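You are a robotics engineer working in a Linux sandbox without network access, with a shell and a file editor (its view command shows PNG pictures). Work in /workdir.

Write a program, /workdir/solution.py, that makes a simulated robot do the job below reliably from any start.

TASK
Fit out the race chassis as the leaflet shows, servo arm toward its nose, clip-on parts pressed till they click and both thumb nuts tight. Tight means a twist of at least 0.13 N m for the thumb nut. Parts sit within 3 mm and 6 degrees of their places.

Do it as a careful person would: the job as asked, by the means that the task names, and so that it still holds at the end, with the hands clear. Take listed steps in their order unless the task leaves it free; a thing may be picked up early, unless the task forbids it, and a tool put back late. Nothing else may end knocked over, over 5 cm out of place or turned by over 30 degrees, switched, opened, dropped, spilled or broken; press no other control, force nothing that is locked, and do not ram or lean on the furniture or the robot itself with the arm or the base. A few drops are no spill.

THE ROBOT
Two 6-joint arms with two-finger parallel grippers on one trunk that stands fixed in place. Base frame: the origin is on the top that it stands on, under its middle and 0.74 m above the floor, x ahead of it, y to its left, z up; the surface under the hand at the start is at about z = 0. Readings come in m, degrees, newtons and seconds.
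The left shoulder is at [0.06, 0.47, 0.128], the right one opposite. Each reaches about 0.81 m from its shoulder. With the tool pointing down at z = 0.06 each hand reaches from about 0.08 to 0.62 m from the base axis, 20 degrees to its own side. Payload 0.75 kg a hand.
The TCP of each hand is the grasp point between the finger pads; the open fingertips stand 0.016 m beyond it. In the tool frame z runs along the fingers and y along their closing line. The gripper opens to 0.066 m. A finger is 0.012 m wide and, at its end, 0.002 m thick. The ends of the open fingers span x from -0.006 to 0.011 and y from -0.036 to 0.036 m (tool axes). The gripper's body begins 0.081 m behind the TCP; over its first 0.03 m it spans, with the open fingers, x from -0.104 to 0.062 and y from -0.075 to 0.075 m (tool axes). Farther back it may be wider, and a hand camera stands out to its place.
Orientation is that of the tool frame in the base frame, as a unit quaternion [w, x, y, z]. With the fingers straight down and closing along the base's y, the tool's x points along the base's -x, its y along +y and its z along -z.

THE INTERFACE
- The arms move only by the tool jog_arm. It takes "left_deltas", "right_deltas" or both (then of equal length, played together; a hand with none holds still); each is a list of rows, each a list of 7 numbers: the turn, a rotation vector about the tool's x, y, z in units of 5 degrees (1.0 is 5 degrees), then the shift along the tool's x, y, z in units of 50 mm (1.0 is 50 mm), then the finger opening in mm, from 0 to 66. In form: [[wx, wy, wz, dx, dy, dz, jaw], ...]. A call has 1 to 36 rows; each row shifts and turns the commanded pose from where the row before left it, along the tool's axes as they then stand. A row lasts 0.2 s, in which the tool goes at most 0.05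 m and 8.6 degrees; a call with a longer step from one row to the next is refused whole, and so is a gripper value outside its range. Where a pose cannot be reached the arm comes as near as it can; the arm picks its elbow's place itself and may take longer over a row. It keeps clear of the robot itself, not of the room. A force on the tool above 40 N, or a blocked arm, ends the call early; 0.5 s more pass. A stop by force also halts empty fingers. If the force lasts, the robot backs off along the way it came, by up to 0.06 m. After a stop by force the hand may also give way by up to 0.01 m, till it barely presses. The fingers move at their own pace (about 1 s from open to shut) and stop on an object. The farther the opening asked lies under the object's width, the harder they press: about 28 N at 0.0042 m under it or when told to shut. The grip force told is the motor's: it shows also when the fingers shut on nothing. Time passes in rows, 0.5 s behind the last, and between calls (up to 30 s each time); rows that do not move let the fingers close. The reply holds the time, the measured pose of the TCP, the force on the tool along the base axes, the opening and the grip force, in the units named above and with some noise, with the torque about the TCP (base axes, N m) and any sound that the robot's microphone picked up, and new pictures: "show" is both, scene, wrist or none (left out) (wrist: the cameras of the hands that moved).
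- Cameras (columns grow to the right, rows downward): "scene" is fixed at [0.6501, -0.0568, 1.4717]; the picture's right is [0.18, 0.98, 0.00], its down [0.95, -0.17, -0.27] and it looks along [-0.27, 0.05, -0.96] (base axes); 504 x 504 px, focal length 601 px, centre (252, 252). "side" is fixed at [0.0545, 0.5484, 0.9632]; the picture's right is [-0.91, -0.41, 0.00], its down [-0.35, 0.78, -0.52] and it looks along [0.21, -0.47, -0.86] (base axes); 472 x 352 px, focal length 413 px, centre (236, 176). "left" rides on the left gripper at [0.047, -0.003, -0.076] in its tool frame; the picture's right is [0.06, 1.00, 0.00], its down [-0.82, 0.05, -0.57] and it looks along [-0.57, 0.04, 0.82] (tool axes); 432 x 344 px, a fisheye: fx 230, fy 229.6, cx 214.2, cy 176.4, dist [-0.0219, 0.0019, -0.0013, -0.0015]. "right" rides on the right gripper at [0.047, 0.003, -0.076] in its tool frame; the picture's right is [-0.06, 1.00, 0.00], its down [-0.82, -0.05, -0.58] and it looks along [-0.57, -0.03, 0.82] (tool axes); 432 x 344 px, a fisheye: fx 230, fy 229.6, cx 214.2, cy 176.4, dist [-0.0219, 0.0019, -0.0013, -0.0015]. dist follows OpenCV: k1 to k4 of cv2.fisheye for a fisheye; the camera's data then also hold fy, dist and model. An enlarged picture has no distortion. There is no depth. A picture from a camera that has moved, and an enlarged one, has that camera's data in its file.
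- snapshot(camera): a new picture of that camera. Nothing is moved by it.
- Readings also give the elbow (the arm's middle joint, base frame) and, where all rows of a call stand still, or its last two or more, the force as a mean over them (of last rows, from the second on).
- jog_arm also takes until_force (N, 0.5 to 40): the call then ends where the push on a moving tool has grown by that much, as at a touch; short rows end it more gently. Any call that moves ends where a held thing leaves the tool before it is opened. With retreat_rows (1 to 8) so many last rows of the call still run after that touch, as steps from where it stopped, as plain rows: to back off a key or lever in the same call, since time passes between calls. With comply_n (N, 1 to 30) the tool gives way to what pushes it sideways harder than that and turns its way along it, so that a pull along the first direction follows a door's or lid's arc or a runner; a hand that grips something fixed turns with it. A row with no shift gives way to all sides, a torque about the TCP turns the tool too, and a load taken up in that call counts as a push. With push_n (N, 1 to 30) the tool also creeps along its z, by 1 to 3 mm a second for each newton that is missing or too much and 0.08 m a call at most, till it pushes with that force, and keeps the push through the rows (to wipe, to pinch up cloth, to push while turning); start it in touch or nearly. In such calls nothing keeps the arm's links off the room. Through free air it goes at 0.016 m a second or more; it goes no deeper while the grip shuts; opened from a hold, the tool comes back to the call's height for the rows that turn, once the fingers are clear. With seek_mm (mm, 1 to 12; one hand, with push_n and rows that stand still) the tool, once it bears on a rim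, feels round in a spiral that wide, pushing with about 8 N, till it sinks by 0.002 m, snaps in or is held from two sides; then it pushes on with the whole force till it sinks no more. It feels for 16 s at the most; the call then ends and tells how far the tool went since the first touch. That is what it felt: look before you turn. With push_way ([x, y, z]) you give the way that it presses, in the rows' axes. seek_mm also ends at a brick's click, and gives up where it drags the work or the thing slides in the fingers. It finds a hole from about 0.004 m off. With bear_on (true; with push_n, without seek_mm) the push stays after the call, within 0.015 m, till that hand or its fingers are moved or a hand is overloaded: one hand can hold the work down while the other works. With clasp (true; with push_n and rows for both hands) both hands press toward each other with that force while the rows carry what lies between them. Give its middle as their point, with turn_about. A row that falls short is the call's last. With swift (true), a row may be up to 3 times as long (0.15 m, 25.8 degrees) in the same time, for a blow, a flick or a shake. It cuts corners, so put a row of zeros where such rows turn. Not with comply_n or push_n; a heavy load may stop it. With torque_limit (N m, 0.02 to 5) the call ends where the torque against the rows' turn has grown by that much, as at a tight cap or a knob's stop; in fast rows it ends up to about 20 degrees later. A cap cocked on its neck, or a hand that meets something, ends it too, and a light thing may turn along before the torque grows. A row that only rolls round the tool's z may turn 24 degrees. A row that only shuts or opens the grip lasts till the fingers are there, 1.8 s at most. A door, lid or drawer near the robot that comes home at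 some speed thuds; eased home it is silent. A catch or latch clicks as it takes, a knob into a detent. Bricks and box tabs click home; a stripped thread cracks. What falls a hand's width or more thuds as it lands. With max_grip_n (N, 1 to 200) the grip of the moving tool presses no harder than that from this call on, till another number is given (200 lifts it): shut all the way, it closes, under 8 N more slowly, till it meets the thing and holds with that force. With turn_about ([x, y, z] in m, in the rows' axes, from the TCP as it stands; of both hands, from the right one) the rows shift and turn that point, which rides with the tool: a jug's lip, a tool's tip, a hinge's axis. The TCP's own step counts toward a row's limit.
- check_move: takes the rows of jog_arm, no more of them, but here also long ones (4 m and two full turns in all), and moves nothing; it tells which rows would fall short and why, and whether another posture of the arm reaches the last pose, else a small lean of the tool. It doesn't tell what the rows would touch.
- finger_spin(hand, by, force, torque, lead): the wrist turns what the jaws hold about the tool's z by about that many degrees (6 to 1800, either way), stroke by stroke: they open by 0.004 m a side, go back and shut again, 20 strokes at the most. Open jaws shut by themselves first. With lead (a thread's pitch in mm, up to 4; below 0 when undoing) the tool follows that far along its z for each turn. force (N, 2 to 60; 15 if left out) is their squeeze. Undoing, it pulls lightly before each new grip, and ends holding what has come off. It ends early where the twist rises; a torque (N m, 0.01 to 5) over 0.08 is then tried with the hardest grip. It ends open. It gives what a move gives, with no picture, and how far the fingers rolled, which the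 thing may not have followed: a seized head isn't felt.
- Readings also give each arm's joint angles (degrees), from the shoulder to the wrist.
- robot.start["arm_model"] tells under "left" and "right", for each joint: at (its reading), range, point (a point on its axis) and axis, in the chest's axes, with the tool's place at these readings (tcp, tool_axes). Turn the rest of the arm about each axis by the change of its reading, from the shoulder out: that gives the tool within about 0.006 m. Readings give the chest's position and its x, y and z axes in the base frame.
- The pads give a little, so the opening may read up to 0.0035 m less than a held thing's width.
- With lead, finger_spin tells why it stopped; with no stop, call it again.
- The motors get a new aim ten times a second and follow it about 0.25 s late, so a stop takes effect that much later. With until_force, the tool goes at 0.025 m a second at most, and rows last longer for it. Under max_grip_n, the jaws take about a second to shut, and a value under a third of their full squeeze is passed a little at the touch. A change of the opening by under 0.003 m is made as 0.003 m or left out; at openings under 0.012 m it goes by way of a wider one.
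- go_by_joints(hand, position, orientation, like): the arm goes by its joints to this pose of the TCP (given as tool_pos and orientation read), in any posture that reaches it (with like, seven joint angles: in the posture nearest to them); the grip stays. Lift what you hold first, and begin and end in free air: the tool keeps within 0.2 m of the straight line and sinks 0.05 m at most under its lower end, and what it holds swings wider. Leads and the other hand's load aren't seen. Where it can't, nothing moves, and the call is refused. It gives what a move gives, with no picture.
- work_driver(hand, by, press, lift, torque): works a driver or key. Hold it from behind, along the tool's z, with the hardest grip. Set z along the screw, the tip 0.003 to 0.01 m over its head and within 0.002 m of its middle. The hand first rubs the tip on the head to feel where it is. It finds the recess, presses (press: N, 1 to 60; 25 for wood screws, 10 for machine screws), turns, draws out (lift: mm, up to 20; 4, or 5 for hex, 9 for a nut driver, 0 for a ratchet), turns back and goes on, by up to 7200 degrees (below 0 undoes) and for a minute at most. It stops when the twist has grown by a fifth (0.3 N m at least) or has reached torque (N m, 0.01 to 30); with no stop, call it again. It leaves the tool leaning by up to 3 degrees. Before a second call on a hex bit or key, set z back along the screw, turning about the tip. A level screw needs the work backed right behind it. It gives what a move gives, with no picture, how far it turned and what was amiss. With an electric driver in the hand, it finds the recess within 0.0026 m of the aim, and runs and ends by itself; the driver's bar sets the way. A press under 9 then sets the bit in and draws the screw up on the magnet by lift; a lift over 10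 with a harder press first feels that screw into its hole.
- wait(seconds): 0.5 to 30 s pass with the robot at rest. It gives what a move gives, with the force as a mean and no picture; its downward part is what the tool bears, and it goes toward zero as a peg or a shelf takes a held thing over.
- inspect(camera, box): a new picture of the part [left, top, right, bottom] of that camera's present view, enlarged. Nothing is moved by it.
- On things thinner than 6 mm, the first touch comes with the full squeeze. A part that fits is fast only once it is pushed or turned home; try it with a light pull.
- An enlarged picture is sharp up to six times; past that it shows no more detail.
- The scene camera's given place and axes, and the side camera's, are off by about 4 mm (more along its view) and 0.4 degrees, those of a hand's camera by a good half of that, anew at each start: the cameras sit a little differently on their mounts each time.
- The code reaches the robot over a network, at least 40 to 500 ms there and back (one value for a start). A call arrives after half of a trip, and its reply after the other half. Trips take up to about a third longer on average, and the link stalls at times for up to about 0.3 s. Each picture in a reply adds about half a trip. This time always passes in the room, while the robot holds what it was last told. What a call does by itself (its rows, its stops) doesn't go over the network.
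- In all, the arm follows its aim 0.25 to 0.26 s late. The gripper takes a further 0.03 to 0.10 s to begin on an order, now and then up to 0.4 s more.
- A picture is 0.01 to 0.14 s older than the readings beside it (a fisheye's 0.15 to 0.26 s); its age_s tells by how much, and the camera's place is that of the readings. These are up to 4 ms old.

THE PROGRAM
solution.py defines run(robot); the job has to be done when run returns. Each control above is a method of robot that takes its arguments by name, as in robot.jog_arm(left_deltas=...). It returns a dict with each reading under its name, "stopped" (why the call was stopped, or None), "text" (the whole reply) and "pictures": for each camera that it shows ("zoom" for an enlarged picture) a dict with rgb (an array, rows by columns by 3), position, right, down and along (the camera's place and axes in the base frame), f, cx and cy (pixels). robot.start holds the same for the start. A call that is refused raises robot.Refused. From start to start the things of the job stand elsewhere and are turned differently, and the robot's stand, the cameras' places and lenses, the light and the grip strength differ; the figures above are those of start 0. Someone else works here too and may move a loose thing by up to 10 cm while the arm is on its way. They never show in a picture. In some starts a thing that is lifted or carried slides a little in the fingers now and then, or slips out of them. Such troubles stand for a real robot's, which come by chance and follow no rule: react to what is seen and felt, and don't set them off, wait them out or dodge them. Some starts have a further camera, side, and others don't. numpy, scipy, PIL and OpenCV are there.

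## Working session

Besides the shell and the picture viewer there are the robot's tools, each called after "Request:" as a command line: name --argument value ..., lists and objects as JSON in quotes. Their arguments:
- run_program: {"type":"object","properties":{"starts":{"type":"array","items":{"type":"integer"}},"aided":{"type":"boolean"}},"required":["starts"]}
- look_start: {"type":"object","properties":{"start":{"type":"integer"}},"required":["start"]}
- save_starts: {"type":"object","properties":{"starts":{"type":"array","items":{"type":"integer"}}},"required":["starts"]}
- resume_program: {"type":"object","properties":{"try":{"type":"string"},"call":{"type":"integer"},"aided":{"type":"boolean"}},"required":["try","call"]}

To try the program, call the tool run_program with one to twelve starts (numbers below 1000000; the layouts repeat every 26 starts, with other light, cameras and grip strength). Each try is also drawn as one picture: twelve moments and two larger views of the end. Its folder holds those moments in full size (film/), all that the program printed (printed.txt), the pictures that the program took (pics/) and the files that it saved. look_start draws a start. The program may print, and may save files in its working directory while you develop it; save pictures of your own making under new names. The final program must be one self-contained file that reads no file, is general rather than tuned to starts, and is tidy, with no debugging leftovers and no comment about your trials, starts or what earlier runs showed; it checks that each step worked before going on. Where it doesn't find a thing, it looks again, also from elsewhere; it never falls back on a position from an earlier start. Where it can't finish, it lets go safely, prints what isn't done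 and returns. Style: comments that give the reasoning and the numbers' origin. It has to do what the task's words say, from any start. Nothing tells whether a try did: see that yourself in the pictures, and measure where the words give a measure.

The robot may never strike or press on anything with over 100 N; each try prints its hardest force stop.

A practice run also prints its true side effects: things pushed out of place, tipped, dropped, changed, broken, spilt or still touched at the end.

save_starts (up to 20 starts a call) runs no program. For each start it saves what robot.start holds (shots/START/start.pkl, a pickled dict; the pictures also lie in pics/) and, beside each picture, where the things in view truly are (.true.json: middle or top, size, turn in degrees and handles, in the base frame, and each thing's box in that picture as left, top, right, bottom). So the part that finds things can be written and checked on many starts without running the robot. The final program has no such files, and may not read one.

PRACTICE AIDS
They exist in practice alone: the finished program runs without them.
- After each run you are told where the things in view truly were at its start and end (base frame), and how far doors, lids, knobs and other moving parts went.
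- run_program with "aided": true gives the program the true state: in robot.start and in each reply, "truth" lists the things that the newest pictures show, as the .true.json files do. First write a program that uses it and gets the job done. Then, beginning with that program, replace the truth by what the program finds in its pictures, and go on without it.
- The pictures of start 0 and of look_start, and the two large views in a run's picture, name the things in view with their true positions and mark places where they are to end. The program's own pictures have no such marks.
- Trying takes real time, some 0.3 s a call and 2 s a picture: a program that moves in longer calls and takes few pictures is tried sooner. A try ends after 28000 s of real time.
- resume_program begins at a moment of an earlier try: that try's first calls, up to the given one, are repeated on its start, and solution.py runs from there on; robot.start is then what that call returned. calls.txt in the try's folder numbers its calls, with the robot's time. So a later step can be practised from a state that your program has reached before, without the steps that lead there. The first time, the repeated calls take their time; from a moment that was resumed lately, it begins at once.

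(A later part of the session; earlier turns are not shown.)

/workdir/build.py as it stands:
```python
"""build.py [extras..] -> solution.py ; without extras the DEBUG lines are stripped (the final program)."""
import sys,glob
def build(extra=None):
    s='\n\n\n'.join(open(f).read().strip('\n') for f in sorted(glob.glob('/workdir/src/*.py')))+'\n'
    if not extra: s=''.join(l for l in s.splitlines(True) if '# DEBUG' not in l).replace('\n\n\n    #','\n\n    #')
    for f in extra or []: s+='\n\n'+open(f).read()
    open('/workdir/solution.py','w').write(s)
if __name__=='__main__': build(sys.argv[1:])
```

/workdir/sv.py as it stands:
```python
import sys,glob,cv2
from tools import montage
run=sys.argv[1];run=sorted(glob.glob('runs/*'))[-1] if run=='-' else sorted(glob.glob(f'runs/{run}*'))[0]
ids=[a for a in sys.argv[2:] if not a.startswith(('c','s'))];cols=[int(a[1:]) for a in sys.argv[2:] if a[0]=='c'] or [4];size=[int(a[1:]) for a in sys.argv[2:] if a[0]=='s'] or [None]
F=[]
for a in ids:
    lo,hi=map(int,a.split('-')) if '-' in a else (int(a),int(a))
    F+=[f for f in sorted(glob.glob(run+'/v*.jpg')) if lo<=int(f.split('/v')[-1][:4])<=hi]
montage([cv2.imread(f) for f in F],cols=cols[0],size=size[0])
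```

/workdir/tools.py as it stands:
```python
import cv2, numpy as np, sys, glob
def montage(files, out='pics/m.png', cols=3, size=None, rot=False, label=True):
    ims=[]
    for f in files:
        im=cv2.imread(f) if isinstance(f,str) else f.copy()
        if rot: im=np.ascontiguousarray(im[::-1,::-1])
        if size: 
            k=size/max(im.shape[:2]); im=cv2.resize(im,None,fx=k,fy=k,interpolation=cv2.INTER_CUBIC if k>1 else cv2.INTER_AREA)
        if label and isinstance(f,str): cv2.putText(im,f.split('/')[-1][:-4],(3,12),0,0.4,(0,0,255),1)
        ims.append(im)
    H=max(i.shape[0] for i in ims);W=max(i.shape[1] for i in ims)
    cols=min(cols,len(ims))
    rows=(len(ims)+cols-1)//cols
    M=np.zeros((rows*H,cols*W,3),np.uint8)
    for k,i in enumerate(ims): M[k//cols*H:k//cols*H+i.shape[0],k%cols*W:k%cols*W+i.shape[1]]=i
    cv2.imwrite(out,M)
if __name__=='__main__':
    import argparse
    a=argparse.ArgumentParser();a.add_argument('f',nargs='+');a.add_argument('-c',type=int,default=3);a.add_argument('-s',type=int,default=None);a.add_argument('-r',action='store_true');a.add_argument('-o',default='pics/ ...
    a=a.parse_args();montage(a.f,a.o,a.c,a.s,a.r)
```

```bash
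cd /workdir; cat src/h_parts.py; ls runs/050_start93; grep -n "nut" runs/050_start93/notes.txt | head -60; cat runs/050_start93/printed.txt | tail -30
```

```text
# ----------------------------------------------------------------------------
# The parts, their seats, and the ways to hold them
# ----------------------------------------------------------------------------

# The point between the pads, 3 mm behind the fingertips, about which a grasp leans.
PAD = np.array([0, 0, 13.0])
CUBE_TURNS = sorted((pose(R.round()) for R in Rotation.create_group('O').as_matrix()),
                    key=lambda T: (-T[2, 2], -T[0, 0]))


def grips(headings, width, heights, at=(0, 0), dislike=0.0, frail=False):
    """Places for the pads, best first. At heading 0 the fingers close along the part's y.

    frail: the fingertips have to go right down to the table, and catch a mere point.
    """
    return [(shift(*at, z) @ upright(heading + flip), width, dislike + 0.4 * rank, frail)
            for heading in headings for flip in (0, 180) for rank, z in enumerate(heights)]


def by_faces(height):
    """The pads on top and underside: this gets a part that lies on its side out of a tight spot."""
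    return [(shift(z=height / 2) @ upright(heading) @ turn(X * roll), height, 2, False)
            for heading in (0, 180) for roll in (90, -90)]


def tipped(degrees, ways, repeats):
    """Attitudes tipped in so many ways, less those that a part's symmetry makes alike."""
    return [turn(apply(turn(Z * 360 * k / ways), X) * degrees) for k in range(max(1, ways // repeats))]


class Part:
    """One part of the kit, and what is known of its whereabouts.

    patch: its colour, the area (mm2) that it covers as seen from above, and the colour's share of it.
    seat, turns: its place on the chassis, and how often it fits there in a full turn.
    entry: how far above its seat it is clear of what guides it.
    repeats: how often it looks the same in a full turn, if that differs from turns.
    clear: the share of its edges that must be found for it to count as seen.
    """

    def __init__(self, name, pieces, patch, seat, turns, entry, holds,
                 clips=False, repeats=None, clear=0.5):
        self.name, self.shape, self.entry, self.clips = name, Shape(pieces), entry, clips
        (self.colour, self.area, self.share), self.clear, self.repeats = patch, clear, repeats or turns
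        self.seats = [shift(*seat) @ turn(Z * 360 * k / turns) for k in range(turns)]
        self.T, self.seat, self.last_seen, self.seen_by = None, None, None, set()
        self.dropped, self.silent_tries = False, 0
        # The clips click at 4 to 18 N. A nut's thread takes it 5 mm above its seat.
        # The wing would turn between the pads under more than a touch.
        self.forces = (2, 6, 10, 13, 16) if clips else {'nut': (2,), 'wing': (2, 4)}.get(name, (2, 7))
        self.rest, self.hides_seat = 5 if name == 'nut' else 0, name == 'wing'

        # Flat, leaning on a board's edge, and on its side; each with its step for the search.
        self.sides = tipped(90, 4, self.repeats)
        self.attitudes = [([pose()], 2.5), (tipped(20, 8, self.repeats), 4), (self.sides, 4)]
        # After a fall it may lie any way.
        self.tumbled = [(tipped(180, 1, 1), 2.5)] + [(tipped(degrees, 8, self.repeats), 4)
                                                     for degrees in (45, 160, 68, 135, 112)]
        if name == 'nut':
            self.attitudes.insert(2, self.tumbled.pop(1))
        if name == 'motor':
            self.attitudes = self.attitudes[:1]
            self.tumbled = [([turn(Y * degrees), turn(Y * -degrees)], 3) for degrees in (20, 45, 90, 68)]
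        # The turns that leave its bounding box nearly as it is, less those that change nothing.
        size, middle = np.ptp(self.shape.corners, axis=0), shift(*self.shape.middle)
        alike = [turn(X * 90 * k) for k in range(4)] if name == 'motor' else [
            turn(Z * 90 * k) for k in range(4) if k * self.repeats % 4 == 0]
        twins = []
        for T in CUBE_TURNS:
            if (length(np.abs(apply(T, size)) - size) < 5
                    and not any(np.allclose(T, twin @ same) for twin in twins for same in alike)):
                twins.append(T)
        self.twins = [middle @ T @ inv(middle) for T in twins]
        # What is round may spin between the pads.
        self.spins = {'servo arm': steps(16, 8), 'nut': steps(9, 4.5)}.get(name, [0])

        leans = [(*hold, lean) for hold in holds for lean in range(-150, 151, 5)]
        self.grasps = np.array([T @ turn(Y * lean) @ shift(*-PAD) for T, *_, lean in leans])
        self.widths, self.dislikes, self.frail, self.leans = np.array([hold[1:] for hold in leans]).T
        self._fits = {}

    def is_at(self, T):
        """Notes the part's pose. The motor's roll about its axis can't be seen, and counts as none."""
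        if self.name == 'motor':
            T = T @ shift(z=18) @ turn(X * math.degrees(math.atan2(-T[2, 1], T[2, 2]))) @ shift(z=-18)
        self.T = T

    def fits_fingers(self, k):
        """Whether the hand meets the part with its fingertips alone in this grasp."""
        if k not in self._fits:
            points = apply(self.grasps[k], hand_points(self.widths[k] + 2))
            self._fits[k] = self.shape.distance(points).min() > 0.3
        return self._fits[k]


def kit():
    """The parts in the leaflet's order."""
    # On its side the servo arm rests on its lever, which slopes by 12 degrees to a point 3 mm up.
    along_lever = [hold for s in (1, -1) for hold in grips([12 * s], 31.5, [9], (-1.8 * s, 7.6), 2, True)]
    by_ribs = [hold for x in (44.5, -44.5, 75.5, -75.5) for hold in grips([90], 3, [19], (x, -22), abs(x) / 12)]
    nuts = [Part('nut', nut_pieces(), ('green', 300, 0.9), (x, 0, 28.2), 6, 12,
                 grips(range(0, 180, 15), 18.6, [7, 9]) + by_faces(13), repeats=16, clear=0.36)
            for x in (-60, 60)]
    return [
        Part('speed controller', controller_pieces(), ('grey', 2300, 0.3), (29, 68, 0), 2, 6,
             grips([0], 40, [12, 16]) + grips([90], 37, [12, 16])),
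        Part('receiver', receiver_pieces(), ('green', 820, 0.8), (-29, 68, 0), 1, 6,
             grips([0], 34, [11.5]) + grips([90], 24, [11.5])),
        Part('servo', servo_pieces(), ('grey', 1750, 0.7), (0, 112, 0), 1, 12,
             grips([0], 20, [21, 27, 32]) + grips([90], 40, [17], dislike=3)),
        Part('fan', fan_pieces(), ('grey', 1350, 0.9), (29, 68, 18.6), 4, 3,
             grips([0, 90], 30, [8, 9.5]) + grips([0, 90], 30, [6], dislike=2), clips=True),
        Part('cover', cover_pieces(), ('blue', 2100, 0.9), (-29, 68, 0.5), 2, 17,
             grips([0], 47.7, [11, 15]) + grips([90], 37.7, [11, 15]), clips=True),
        Part('servo arm', servo_arm_pieces(), ('red', 380, 0.9), (10, 112, 39.2), 1, 5,
             grips([90, 75, 105], 16, [6.5, 9]) + along_lever + by_faces(13.1), clips=True, clear=0.47),
        Part('motor', motor_pieces(), ('grey', 3000, 0.6), (0, -61.85, 0), 1, 12, grips([0], 36, [17.5, 20])),
        Part('heat sink', heat_sink_pieces(), ('purple', 1500, 0.8), (0, -61.85, 11), 2, 22,
             grips([0], 44, [19, 25]) + grips([90], 28, [25], dislike=3), clips=True),
        Part('battery', battery_pieces(), ('red', 4800, 0.35), (0, 0, 0), 1, 8,
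             grips([0], 47, [16, 19, 21.5]) + by_faces(24.8)),
        Part('brace', brace_pieces(), ('grey', 4000, 0.9), (0, 0, 24.8), 2, 15.5,
             grips([0], 13.5, [9.5, 11.5]) + grips([90], 43.2, [9.5], dislike=3)),
        *nuts,
        Part('wing', wing_pieces(), ('yellow', 8500, 0.5), (0, -175.8, 58.6), 1, 12,
             grips([0], 2.6, [18], (0, -39.3)) + by_ribs),
        Part('clamp', clamp_pieces(), ('blue', 880, 0.8), (0, -175.8, 61.5), 2, 10,
             grips([90], 52, [7, 10]) + grips([0], 16, [8], dislike=3) + by_faces(14), clips=True),
    ]


@functools.cache
def hand_points(jaw):
    """Points on the fingers and on the gripper's body (the task's figures), in the tool frame."""
    points = []
    for finger in finger_pieces(jaw):
        low, high = finger.corners[:4], finger.corners[4:]
        for t in np.linspace(0, 1, 9 if low[0, 2] > 0 else 3):
            corners = low + t * (high - low)
            points += [corners, (corners + np.roll(corners, 1, 0)) / 2]
    points.append([(x, y * (jaw / 2 + 0.6), 16) for x in (-6, 6) for y in (-1, 1)])
    points.append([(x, y, z) for x in (-104, -60, -20, 20, 62) for y in (-75, -38, 0, 38, 75)
                   for z in (-81, -111)])
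    points.append([(x, y, -64) for x in (35, 62) for y in (-15, 15)])
    return np.concatenate(points)


def clearance(points, things):
    """The least distance of points from things: pairs of shape and pose."""
    least = 99.0
    for shape, T in things:
        local = apply(inv(T), points)
        local = local[np.linalg.norm(local - shape.middle, axis=1) < shape.radius + 10]
        if len(local):
            least = min(least, shape.distance(local).min())
    return least
calls.txt
film
film.png
kept.pkl
log.pkl
notes.txt
pics
printed.txt
solution.py
v0042.jpg
v0045.jpg
v0047.jpg
v0049.jpg
v0051.jpg
v0053.jpg
v0056.jpg
v0058.jpg
v0060.jpg
v0062.jpg
v0066.jpg
v0067.jpg
v0073.jpg
v0074.jpg
v0077.jpg
v0078.jpg
v0085.jpg
v0086.jpg
v0091.jpg
v0092.jpg
v0095.jpg
v0096.jpg
v0099.jpg
v0100.jpg
v0105.jpg
v0106.jpg
v0110.jpg
v0111.jpg
v0116.jpg
v0117.jpg
v0120.jpg
v0121.jpg
v0125.jpg
v0126.jpg
v0129.jpg
v0130.jpg
v0133.jpg
v0137.jpg
v0138.jpg
v0143.jpg
v0144.jpg
v0147.jpg
v0148.jpg
v0151.jpg
v0153.jpg
v0156.jpg
v0158.jpg
v0161.jpg
v0162.jpg
v0170.jpg
v0180.jpg
v0184.jpg
v0185.jpg
v0188.jpg
v0189.jpg
v0199.jpg
v0200.jpg
v0204.jpg
v0205.jpg
v0212.jpg
v0218.jpg
v0223.jpg
v0224.jpg
v0226.jpg
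v0227.jpg
v0233.jpg
v0234.jpg
v0238.jpg
v0239.jpg
v0247.jpg
v0254.jpg
v0258.jpg
v0259.jpg
v0263.jpg
v0264.jpg
v0269.jpg
v0270.jpg
v0274.jpg
v0275.jpg
v0284.jpg
v0293.jpg
v0297.jpg
v0298.jpg
v0301.jpg
v0302.jpg
v0313.jpg
v0314.jpg
v0322.jpg
v0329.jpg
v0334.jpg
v0335.jpg
v0339.jpg
v0340.jpg
v0350.jpg
v0351.jpg
v0358.jpg
v0367.jpg
v0371.jpg
v0372.jpg
v0376.jpg
v0377.jpg
v0386.jpg
v0387.jpg
v0391.jpg
v0392.jpg
v0396.jpg
v0406.jpg
v0407.jpg
v0415.jpg
v0421.jpg
v0425.jpg
v0426.jpg
v0431.jpg
v0432.jpg
v0438.jpg
v0439.jpg
v0443.jpg
v0444.jpg
v0451.jpg
v0459.jpg
v0463.jpg
v0464.jpg
v0468.jpg
v0469.jpg
v0480.jpg
v0481.jpg
v0489.jpg
v0498.jpg
v0502.jpg
v0503.jpg
v0511.jpg
v0512.jpg
v0517.jpg
v0518.jpg
v0522.jpg
v0523.jpg
v0530.jpg
v0539.jpg
v0543.jpg
v0544.jpg
v0548.jpg
v0549.jpg
v0558.jpg
v0559.jpg
v0563.jpg
v0564.jpg
v0572.jpg
v0578.jpg
v0584.jpg
v0585.jpg
v0591.jpg
v0604.jpg
v0605.jpg
v0606.jpg
v0607.jpg
v0613.jpg
v0626.jpg
v0627.jpg
v0628.jpg
v0629.jpg
v0635.jpg
v0648.jpg
v0649.jpg
v0650.jpg
v0651.jpg
v0657.jpg
v0670.jpg
v0671.jpg
v0672.jpg
v0673.jpg
v0679.jpg
v0692.jpg
v0693.jpg
v0694.jpg
v0695.jpg
v0701.jpg
v0714.jpg
v0715.jpg
v0716.jpg
v0717.jpg
v0723.jpg
v0736.jpg
v0737.jpg
v0738.jpg
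v0739.jpg
v0745.jpg
v0758.jpg
v0759.jpg
v0760.jpg
v0761.jpg
v0767.jpg
v0780.jpg
v0781.jpg
v0782.jpg
v0783.jpg
v0789.jpg
v0802.jpg
v0803.jpg
v0804.jpg
v0805.jpg
v0811.jpg
v0824.jpg
v0825.jpg
v0826.jpg
v0827.jpg
v0833.jpg
v0846.jpg
v0847.jpg
v0848.jpg
v0849.jpg
v0856.jpg
v0869.jpg
v0870.jpg
v0871.jpg
v0872.jpg
v0878.jpg
v0891.jpg
v0892.jpg
v0893.jpg
v0894.jpg
v0900.jpg
v0913.jpg
v0914.jpg
v0915.jpg
v0916.jpg
v0922.jpg
v0935.jpg
v0936.jpg
v0937.jpg
v0938.jpg
v0944.jpg
v0957.jpg
v0958.jpg
v0959.jpg
v0960.jpg
v0966.jpg
v0979.jpg
v0980.jpg
v0981.jpg
v0982.jpg
34:[86] identify ['nut'] nut 0.43 [430.93 255.34   6.99] 36.88
46:[100] identify ['nut'] nut 0.56 [227.59 384.35  11.02] 0.3
280:[568] plan nut left seat 6.18 lean -45.0 pad [0. 0. 9.] w 18.6 ground -2.41 tilts 12.88 44.77
282:nut: it isn't where it was; trying again
284:[585] identify ['nut'] nut 0.43 [497.44 240.73   2.85] 0.6
287:nut: there is no way to take it; trying again
289:[598] identify ['nut'] nut 0.45 [497.68 240.59   3.06] 0.71
292:nut: there is no way to take it; trying again
294:[620] identify ['nut'] nut 0.44 [497.69 240.64   2.93] 0.66
297:nut: there is no way to take it; trying again
299:[642] identify ['nut'] nut 0.45 [497.57 240.75   3.03] 0.63
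302:nut: there is no way to take it; trying again
304:[664] identify ['nut'] nut 0.45 [497.73 240.5    2.9 ] 0.66
307:nut: there is no way to take it; trying again
309:[686] identify ['nut'] nut 0.45 [497.86 240.67   2.84] 0.7
312:nut: there is no way to take it; trying again
314:[708] identify ['nut'] nut 0.45 [497.67 240.65   2.97] 0.61
317:nut: there is no way to take it; trying again
319:[730] identify ['nut'] nut 0.45 [497.74 240.61   3.04] 0.71
322:nut: there is no way to take it; trying again
324:[752] identify ['nut'] nut 0.44 [497.51 240.71   2.97] 0.65
327:nut: there is no way to take it; trying again
329:[774] identify ['nut'] nut 0.43 [497.77 240.62   2.94] 0.64
332:nut: there is no way to take it; trying again
334:[796] identify ['nut'] nut 0.44 [497.62 240.71   3.09] 0.62
337:nut: there is no way to take it; trying again
339:[818] identify ['nut'] nut 0.44 [497.5  240.8    3.02] 0.64
342:nut: there is no way to take it; trying again
344:[840] identify ['nut'] nut 0.45 [497.65 240.54   3.1 ] 0.68
347:nut: there is no way to take it; trying again
349:[863] identify ['nut'] nut 0.44 [497.56 240.69   2.99] 0.58
352:nut: there is no way to take it; trying again
354:[885] identify ['nut'] nut 0.46 [497.73 240.66   2.68] 0.69
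357:nut: there is no way to take it; trying again
359:[907] identify ['nut'] nut 0.45 [497.45 240.76   2.86] 0.57
362:nut: there is no way to take it; trying again
364:[929] identify ['nut'] nut 0.45 [497.77 240.42   2.81] 0.68
367:nut: there is no way to take it; trying again
369:[951] identify ['nut'] nut 0.44 [497.53 240.68   2.82] 0.61
372:nut: there is no way to take it; trying again
374:[973] identify ['nut'] nut 0.44 [497.6  240.68   2.81] 0.6
377:nut: there is no way to take it; trying again
378:Not done: the nut won't go on; not fitted: nut, nut, wing, clamp
nut: it isn't where it was; trying again
nut: there is no way to take it; trying again
nut: there is no way to take it; trying again
nut: there is no way to take it; trying again
nut: there is no way to take it; trying again
nut: there is no way to take it; trying again
nut: there is no way to take it; trying again
nut: there is no way to take it; trying again
nut: there is no way to take it; trying again
nut: there is no way to take it; trying again
nut: there is no way to take it; trying again
nut: there is no way to take it; trying again
nut: there is no way to take it; trying again
nut: there is no way to take it; trying again
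nut: there is no way to take it; trying again
nut: there is no way to take it; trying again
nut: there is no way to take it; trying again
nut: there is no way to take it; trying again
nut: there is no way to take it; trying again
nut: there is no way to take it; trying again
Traceback (most recent call last):
  File "solution.py", line 2434, in do
    self.fit_part(left[0])
    ~~~~~~~~~~~~~^^^^^^^^^
  File "solution.py", line 2418, in fit_part
    raise GivenUp(f"the {part.name} won't go on")
<run_path>.GivenUp: the nut won't go on
Not done: the nut won't go on; not fitted: nut, nut, wing, clamp
cpu 688 calls 989
```

```bash
cd /workdir; sed -n 278,292p runs/050_start93/notes.txt; python sv.py 050_start93 572 578 584 585 591 604 c3 s450; ls runs/050_start93/film; cat mkresume.py; cat rec.py
```

```text
[564] on seat 0.81
[564] sits 1.73 -0.61 2.81
[568] plan nut left seat 6.18 lean -45.0 pad [0. 0. 9.] w 18.6 ground -2.41 tilts 12.88 44.77
[572] hover 0.02 [ 0.01  0.01  0.2  -0.91 -0.59  0.07]
nut: it isn't where it was; trying again
[578] spot green [492.92 243.78  15.  ] 312 True 0.84
[585] identify ['nut'] nut 0.43 [497.44 240.73   2.85] 0.6
[585]    colour 0.96 0.9
[585]    way 0.48 False 179.71 0.46
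nut: there is no way to take it; trying again
[591] spot green [495.17 243.28  15.  ] 289 True 0.84
[598] identify ['nut'] nut 0.45 [497.68 240.59   3.06] 0.71
[598]    colour 0.98 0.9
[607]    way 0.5 True 179.63 -0.4
nut: there is no way to take it; trying again
00_0s.png
01_71s.png
02_134s.png
03_208s.png
04_344s.png
05_560s.png
06_858s.png
07_1125s.png
08_1417s.png
09_1665s.png
10_2068s.png
11_2461s.png
"""mkresume.py RUN CALL [test.py]: solution.py that takes up the Job state of RUN after CALL, and runs test(J) (default: the rest of the job)."""
import sys,pickle,base64,zlib,io,contextlib,numpy as np,os
from replay import replay
import build
run,call=sys.argv[1],int(sys.argv[2]);cache=f'/workdir/states/{run}_{call}.pkl';os.makedirs('/workdir/states',exist_ok=True)
if not os.path.exists(cache):
    box={}
    def patch(G,F):
        init=G['Job'].__init__
        def new(s,r): init(s,r);box['J']=s;box['start']=r.start
        G['Job'].__init__=new;G['Job'].show=G['Job'].keep=lambda *a,**k:None
    with contextlib.redirect_stdout(io.StringIO()): G=replay(run,patch,stop=call)
    J=box['J'];st={k:v for k,v in box['start'].items() if k!='pictures'}
    st['pictures']={n:{**p,'rgb':np.zeros_like(p['rgb'])} for n,p in box['start']['pictures'].items()}
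    S=dict(start=st,chassis=J.chassis,active=J.active.name,boards=[(G['BOARDS'].index(b),T) for b,T in J.boards],
      arms=[{k:getattr(a,k) for k in 'offsets mount trim aim jaw in_step'.split()} for a in J.arms],
      parts=[dict(T=p.T,seat=p.seat,last_seen=p.last_seen,seen_by=[a.name for a in p.seen_by]) for p in J.parts],
      load=J.load and (J.load.arm.name,J.parts.index(J.load.part),J.load.T,J.load.width,J.load.expected))
    pickle.dump(S,open(cache,'wb'))
blob=base64.b64encode(zlib.compress(open(cache,'rb').read())).decode()
open('/tmp/res.py','w').write(f'STATE={blob!r}\n'+'''
def test(J):
    J.get_ready=lambda:None
    J.do()
def run(robot):
    import base64,zlib
    S=pickle.loads(zlib.decompress(base64.b64decode(STATE)))
    R=Rec(robot);now=robot.start;R.start=S['start'];J=Job(R);J.R=R;t0=time.process_time()
    arms={a.name:a for a in J.arms}
    for a,s in zip(J.arms,S['arms']): a.__dict__.update(s)
    rep=now if 'left_joint angles' in now else R.wait(seconds=0.5)
    for a in J.arms: a.take_in(rep)
    J.chassis,J.active,J.boards=S['chassis'],arms[S['active']],[(BOARDS[k],T) for k,T in S['boards']]
    for p,s in zip(J.parts,S['parts']): p.__dict__.update(s);p.seen_by={arms[n] for n in s['seen_by']}
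    if S['load']:
        n,k,T,w,e=S['load'];J.load=Load(arms[n],J.parts[k],T,w,False);J.load.expected=e
    try: test(J)
    finally: R.save()
    print('cpu',round(time.process_time()-t0),'calls',len(R.log))
''')
os.chdir('/workdir');build.build(['rec.py','/tmp/res.py']+sys.argv[3:])
import pickle,traceback,time
np.set_printoptions(precision=2,suppress=True,linewidth=200)
class Rec:
    def __init__(s,robot): s.r=robot;s.start=robot.start;s.Refused=robot.Refused;s.log=[('start',robot.start)];s.tag='';s.truth={};s.base=0;s.first=robot.start
    def __getattr__(s,n):
        def f(**k):
            try: r=getattr(s.r,n)(**k)
            except s.Refused as e: s.log.append((n,s.tag,k,str(e)));raise
            s.log.append((n,s.tag,k,r));return r
        return f
    def save(s): pickle.dump(s.log,open('log.pkl','wb'));pickle.dump(KEPT,open('kept.pkl','wb'))
def draw(p,shape,T,others,text,k=1.0):
    im=cv2.resize(p.rgb[...,::-1],None,fx=k,fy=k,interpolation=cv2.INTER_CUBIC)
    w=visible_edges(shape,T,p,others) if shape else []
    if len(w):
        e=Edges(shape,T,p,w,2.5);_,wt=e.match(np.zeros(len(w)),0.8);wt=wt/e.share
        for u,g in zip(e.pixel,wt):
            cv2.circle(im,tuple(int(v) for v in np.round(((u+.5)*k-.5)*16)),12,(0,255,0) if g>.5 else (255,0,255),-1,cv2.LINE_AA,4)
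    im=np.ascontiguousarray(im[::-1,::-1]);cv2.putText(im,text,(3,16),0,0.55,(0,0,255),2)
    return im
import builtins
NOTES=open('notes.txt','w',buffering=1)
def print(*a,**k): builtins.print(*a,**k);builtins.print(*a,file=NOTES)
def _note(self,*w): builtins.print(f'[{len(self.R.log)-1}]',*[round(float(x),2) if isinstance(x,float) else x for x in w],file=NOTES)
def _show(self,pictures,shape,T,others=(),tag=''):
    for i,p in enumerate(pictures):
        n=len(self.R.log)-len(pictures)+i
        cv2.imwrite(f'v{n:04d}{tag}.jpg',draw(p,shape,T,others,f'{n}'))
Job.note=_note;Job.show=_show
KEPT=[]
def _plain(x):
    if isinstance(x,Picture): return dict(rgb=x.rgb,f=x.f,cx=x.centre[0]+.5,cy=x.centre[1]+.5,frame=x.frame)
    if isinstance(x,(list,tuple)): return [_plain(v) for v in x]
    return x
def _keep(self,*a): KEPT.append([len(self.R.log)-1]+_plain(a))
Job.keep=_keep
def run(robot):
    R=Rec(robot);J=Job(R);J.R=R;t0=time.process_time()
    try: J.do()
    finally: R.save()
    print('cpu',round(time.process_time()-t0),'calls',len(R.log))
```

View /workdir/pics/m.png

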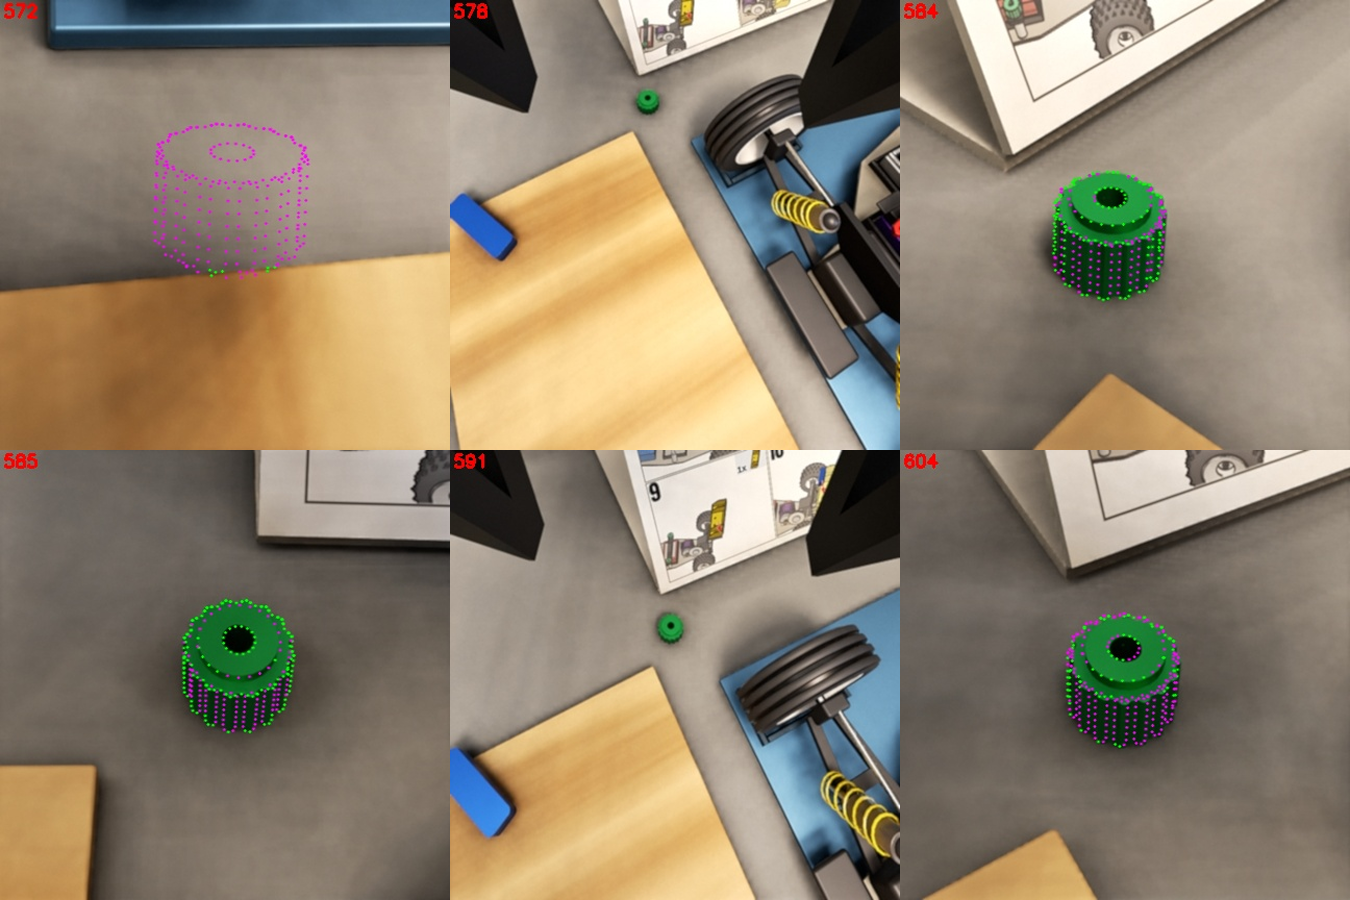

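View /workdir/runs/050_start93/film.png

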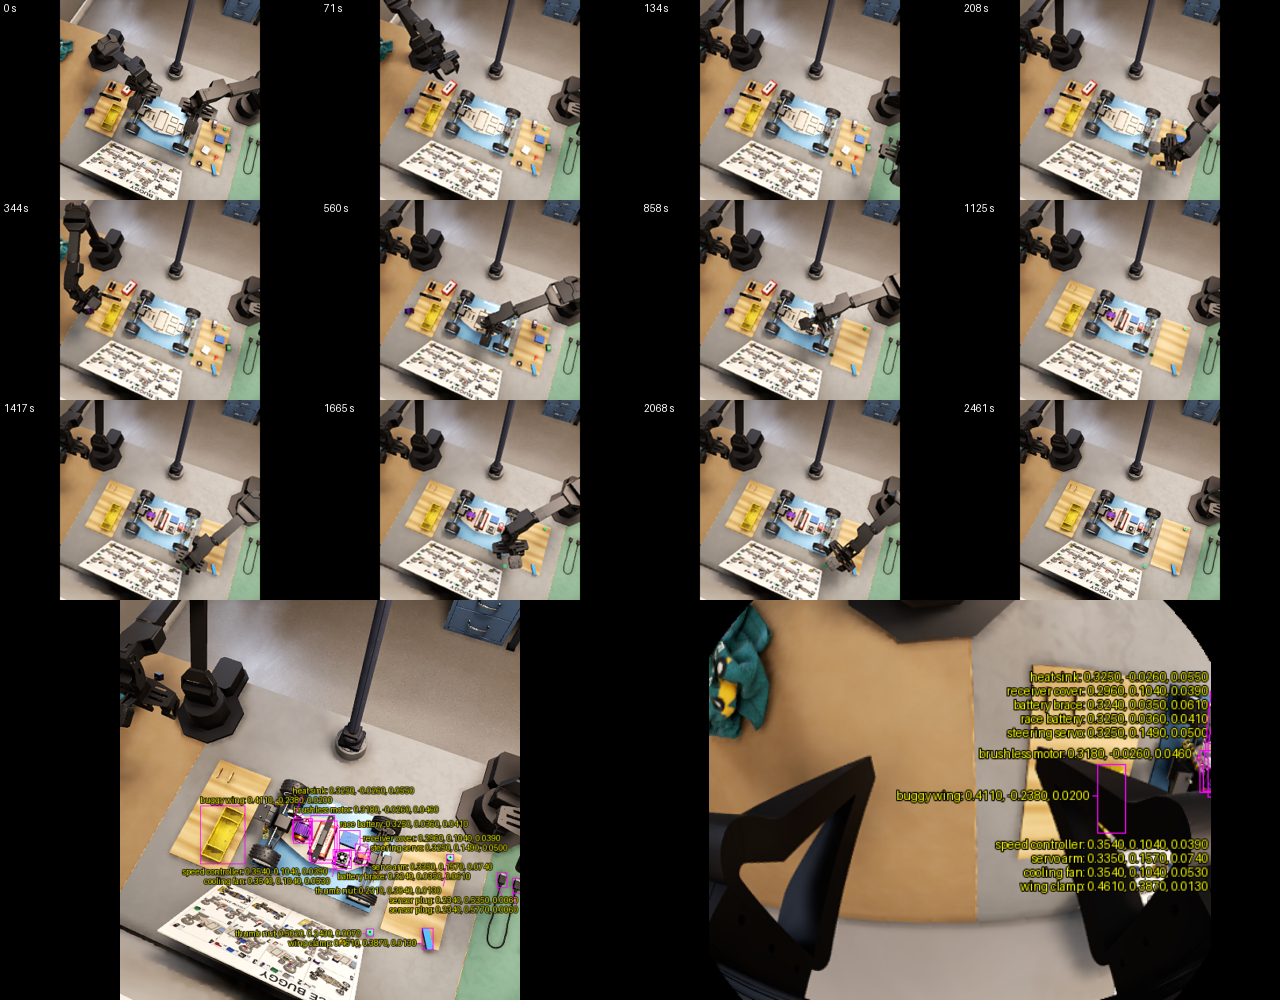

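```bash
cd /workdir; sed -n 30,37p runs/050_start93/notes.txt; cat t_plan.py | head -60; cat dev.py | head -40; export OMP_NUM_THREADS=1 OPENBLAS_NUM_THREADS=1; time python mkresume.py 050_start93 586; ls states
```

```text
[78] identify ['cover'] cover 0.82 [295.54 371.3   15.25] 0.77
[78]    colour 0.92 0.9
[78]    way 0.82 False 0.77 -178.31
[78] spot green [428.87 257.13  15.  ] 292 True 0.03
[86] identify ['nut'] nut 0.43 [430.93 255.34   6.99] 36.88
[86]    colour 0.97 0.9
[86]    way 0.43 False 36.94 0.61
[86] spot red [396.08 381.91  15.  ] 347 True 0.09
"""planner costs for parts on their side at the staging spots and on the board, all chassis places"""
import sys,time,pickle,numpy as np,build,glob
build.build(['rec.py']);exec(open('solution.py').read())
S=pickle.load(open('states/028_start37_641.pkl','rb'))
class F:
    start=S['start'];Refused=KeyError
J=Job(F());J.note=lambda *a:None
names=sys.argv[1].split(',')
rng=np.random.default_rng(1)
for cx,cy in [(325,-15),(375,35),(325,-115),(375,-65),(325,85)]:
    J.chassis=shift(cx,cy+10,28)@pose(S['chassis'][:3,:3]);J.boards=[(BOARDS[1],shift(cx+10,cy+325)),(BOARDS[0],shift(cx+10,cy-300))]
    for name in names:
        k=[p.name for p in J.parts].index(name);part=J.parts[k]
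        for i,p in enumerate(J.parts): p.seat=p.seats[0] if i<k else None;p.T=None
        side=-1 if name in('heat sink',) else 1
        att=turn(Z*rng.uniform(0,360))@(turn(Y*90)@turn(Z*-12) if name=='servo arm' else turn(X*90))
        part.T=shift(z=6)@resting(part,att,np.array([cx+rng.uniform(-100,100),cy+side*rng.uniform(270,380)]))
        out=[];t=time.time()
        for leg in range(4):
            route=J.route_of(part)
            try: m=J.plan(route,[])
            except Trouble: out.append('NONE');break
            out.append(f"{m.arm.name[0]} c{m.cost:.1f} w{part.widths[m.grasp]:.0f} {180-tilt_of(m.source.tools[m.grasp]):.0f}>{180-tilt_of(m.target.tools[m.grasp]):.0f} "+('seat' if m.target.seat is not None else f"t{tilt_of(m.target.T):.0f}@{m.target.T[0,3]:.0f},{m.target.T[1,3]:.0f}"))
            if m.target.seat is not None: break
            part.T=m.target.rests
        print(cx,cy,name,len(route.spots),' | '.join(out),f'{time.time()-t:.0f}s',flush=True)
import pickle,glob,sys,json,time
import numpy as np, cv2
np.set_printoptions(precision=2,suppress=True,linewidth=200)
for _f in sorted(glob.glob('/workdir/src/*.py')): exec(compile(open(_f).read(),_f,'exec'))
from tools import montage
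def frame_of(c): return pose(Rotation.from_matrix(np.c_[c['right'],c['down'],c['along']]).as_matrix(),np.array(c['position'])*1e3)
def tool_of(r,h):
    q=r[h+'_orientation'];return pose(Rotation.from_quat([q[1],q[2],q[3],q[0]]).as_matrix(),np.array(r[h+'_tool_pos'])*1e3)
def views(run,tag):
    L=pickle.load(open(f'/workdir/runs/{run}/log.pkl','rb'));out=[];last=L[0][1]
    for i,e in enumerate(L[1:],1):
        if 'clock' in e[3]: last=e[3]
        if e[0]=='inspect' and e[1]==tag:
            c=e[3]['pictures']['zoom'];p=Picture(c,frame_of(c));p.i=i;p.hand=e[2]['camera'];p.read=last;p.start=L[0][1];p.raw=p.frame.copy();out.append(p)
    return out
def draw(p,items,k=1.5,crop=None,text=''):
    im=cv2.resize(p.rgb[...,::-1],None,fx=k,fy=k,interpolation=cv2.INTER_CUBIC);allp=[]
    for it in items:
        shape,T=it[:2];others=it[2] if len(it)>2 else ()
        w=visible_edges(shape,T,p,others)
        if not len(w): continue
        e=Edges(shape,T,p,w,2.5);_,wt=e.match(np.zeros(len(w)),0.8);wt=wt/e.share
        for u,g in zip(e.pixel,wt):
            cv2.circle(im,tuple(int(v) for v in np.round(((u+.5)*k-.5)*16)),12,(0,255,0) if g>.5 else (255,0,255),-1,cv2.LINE_AA,4)
        allp.append(e.pixel)
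    if crop is not None and allp:
        a=np.concatenate(allp)*k;c=(a.min(0)+a.max(0))/2;r=(a.max(0)-a.min(0)).max()/2+crop
        im=cv2.getRectSubPix(im,(int(2*r),int(2*r)),tuple(np.round(c)))
    im=np.ascontiguousarray(im[::-1,::-1]);cv2.putText(im,f"{getattr(p,'i','')} {text}",(3,16),0,0.55,(0,0,255),2)
    return im
def bundle(build,par,free,obs,iters=4,reach=4,sigma=2.0,doubt=(5,5,5,20,20,20)):
    """obs: list of [picture,T,others]; refines par (dict) and the Ts."""
    par=dict(par);par0=dict(par)
    for it in range(iters):
        counts=[];orig=Shape.samples_on
        Shape.samples_on=staticmethod(lambda a,b,s:(counts.append(orig(a,b,s)),counts[-1])[1])
        S=build(par);V=[]
        for n in free:
            c=iter(counts);Shape.samples_on=staticmethod(lambda a,b,s:next(c))
            q=dict(par);q[n]+=0.02;V.append(build(q))
028_start37_641.pkl
032_start3_429.pkl
044_start102_748.pkl
044_start86_845.pkl
050_start93_586.pkl
real	2m56.903s
user	2m55.288s
sys	0m1.577s
```

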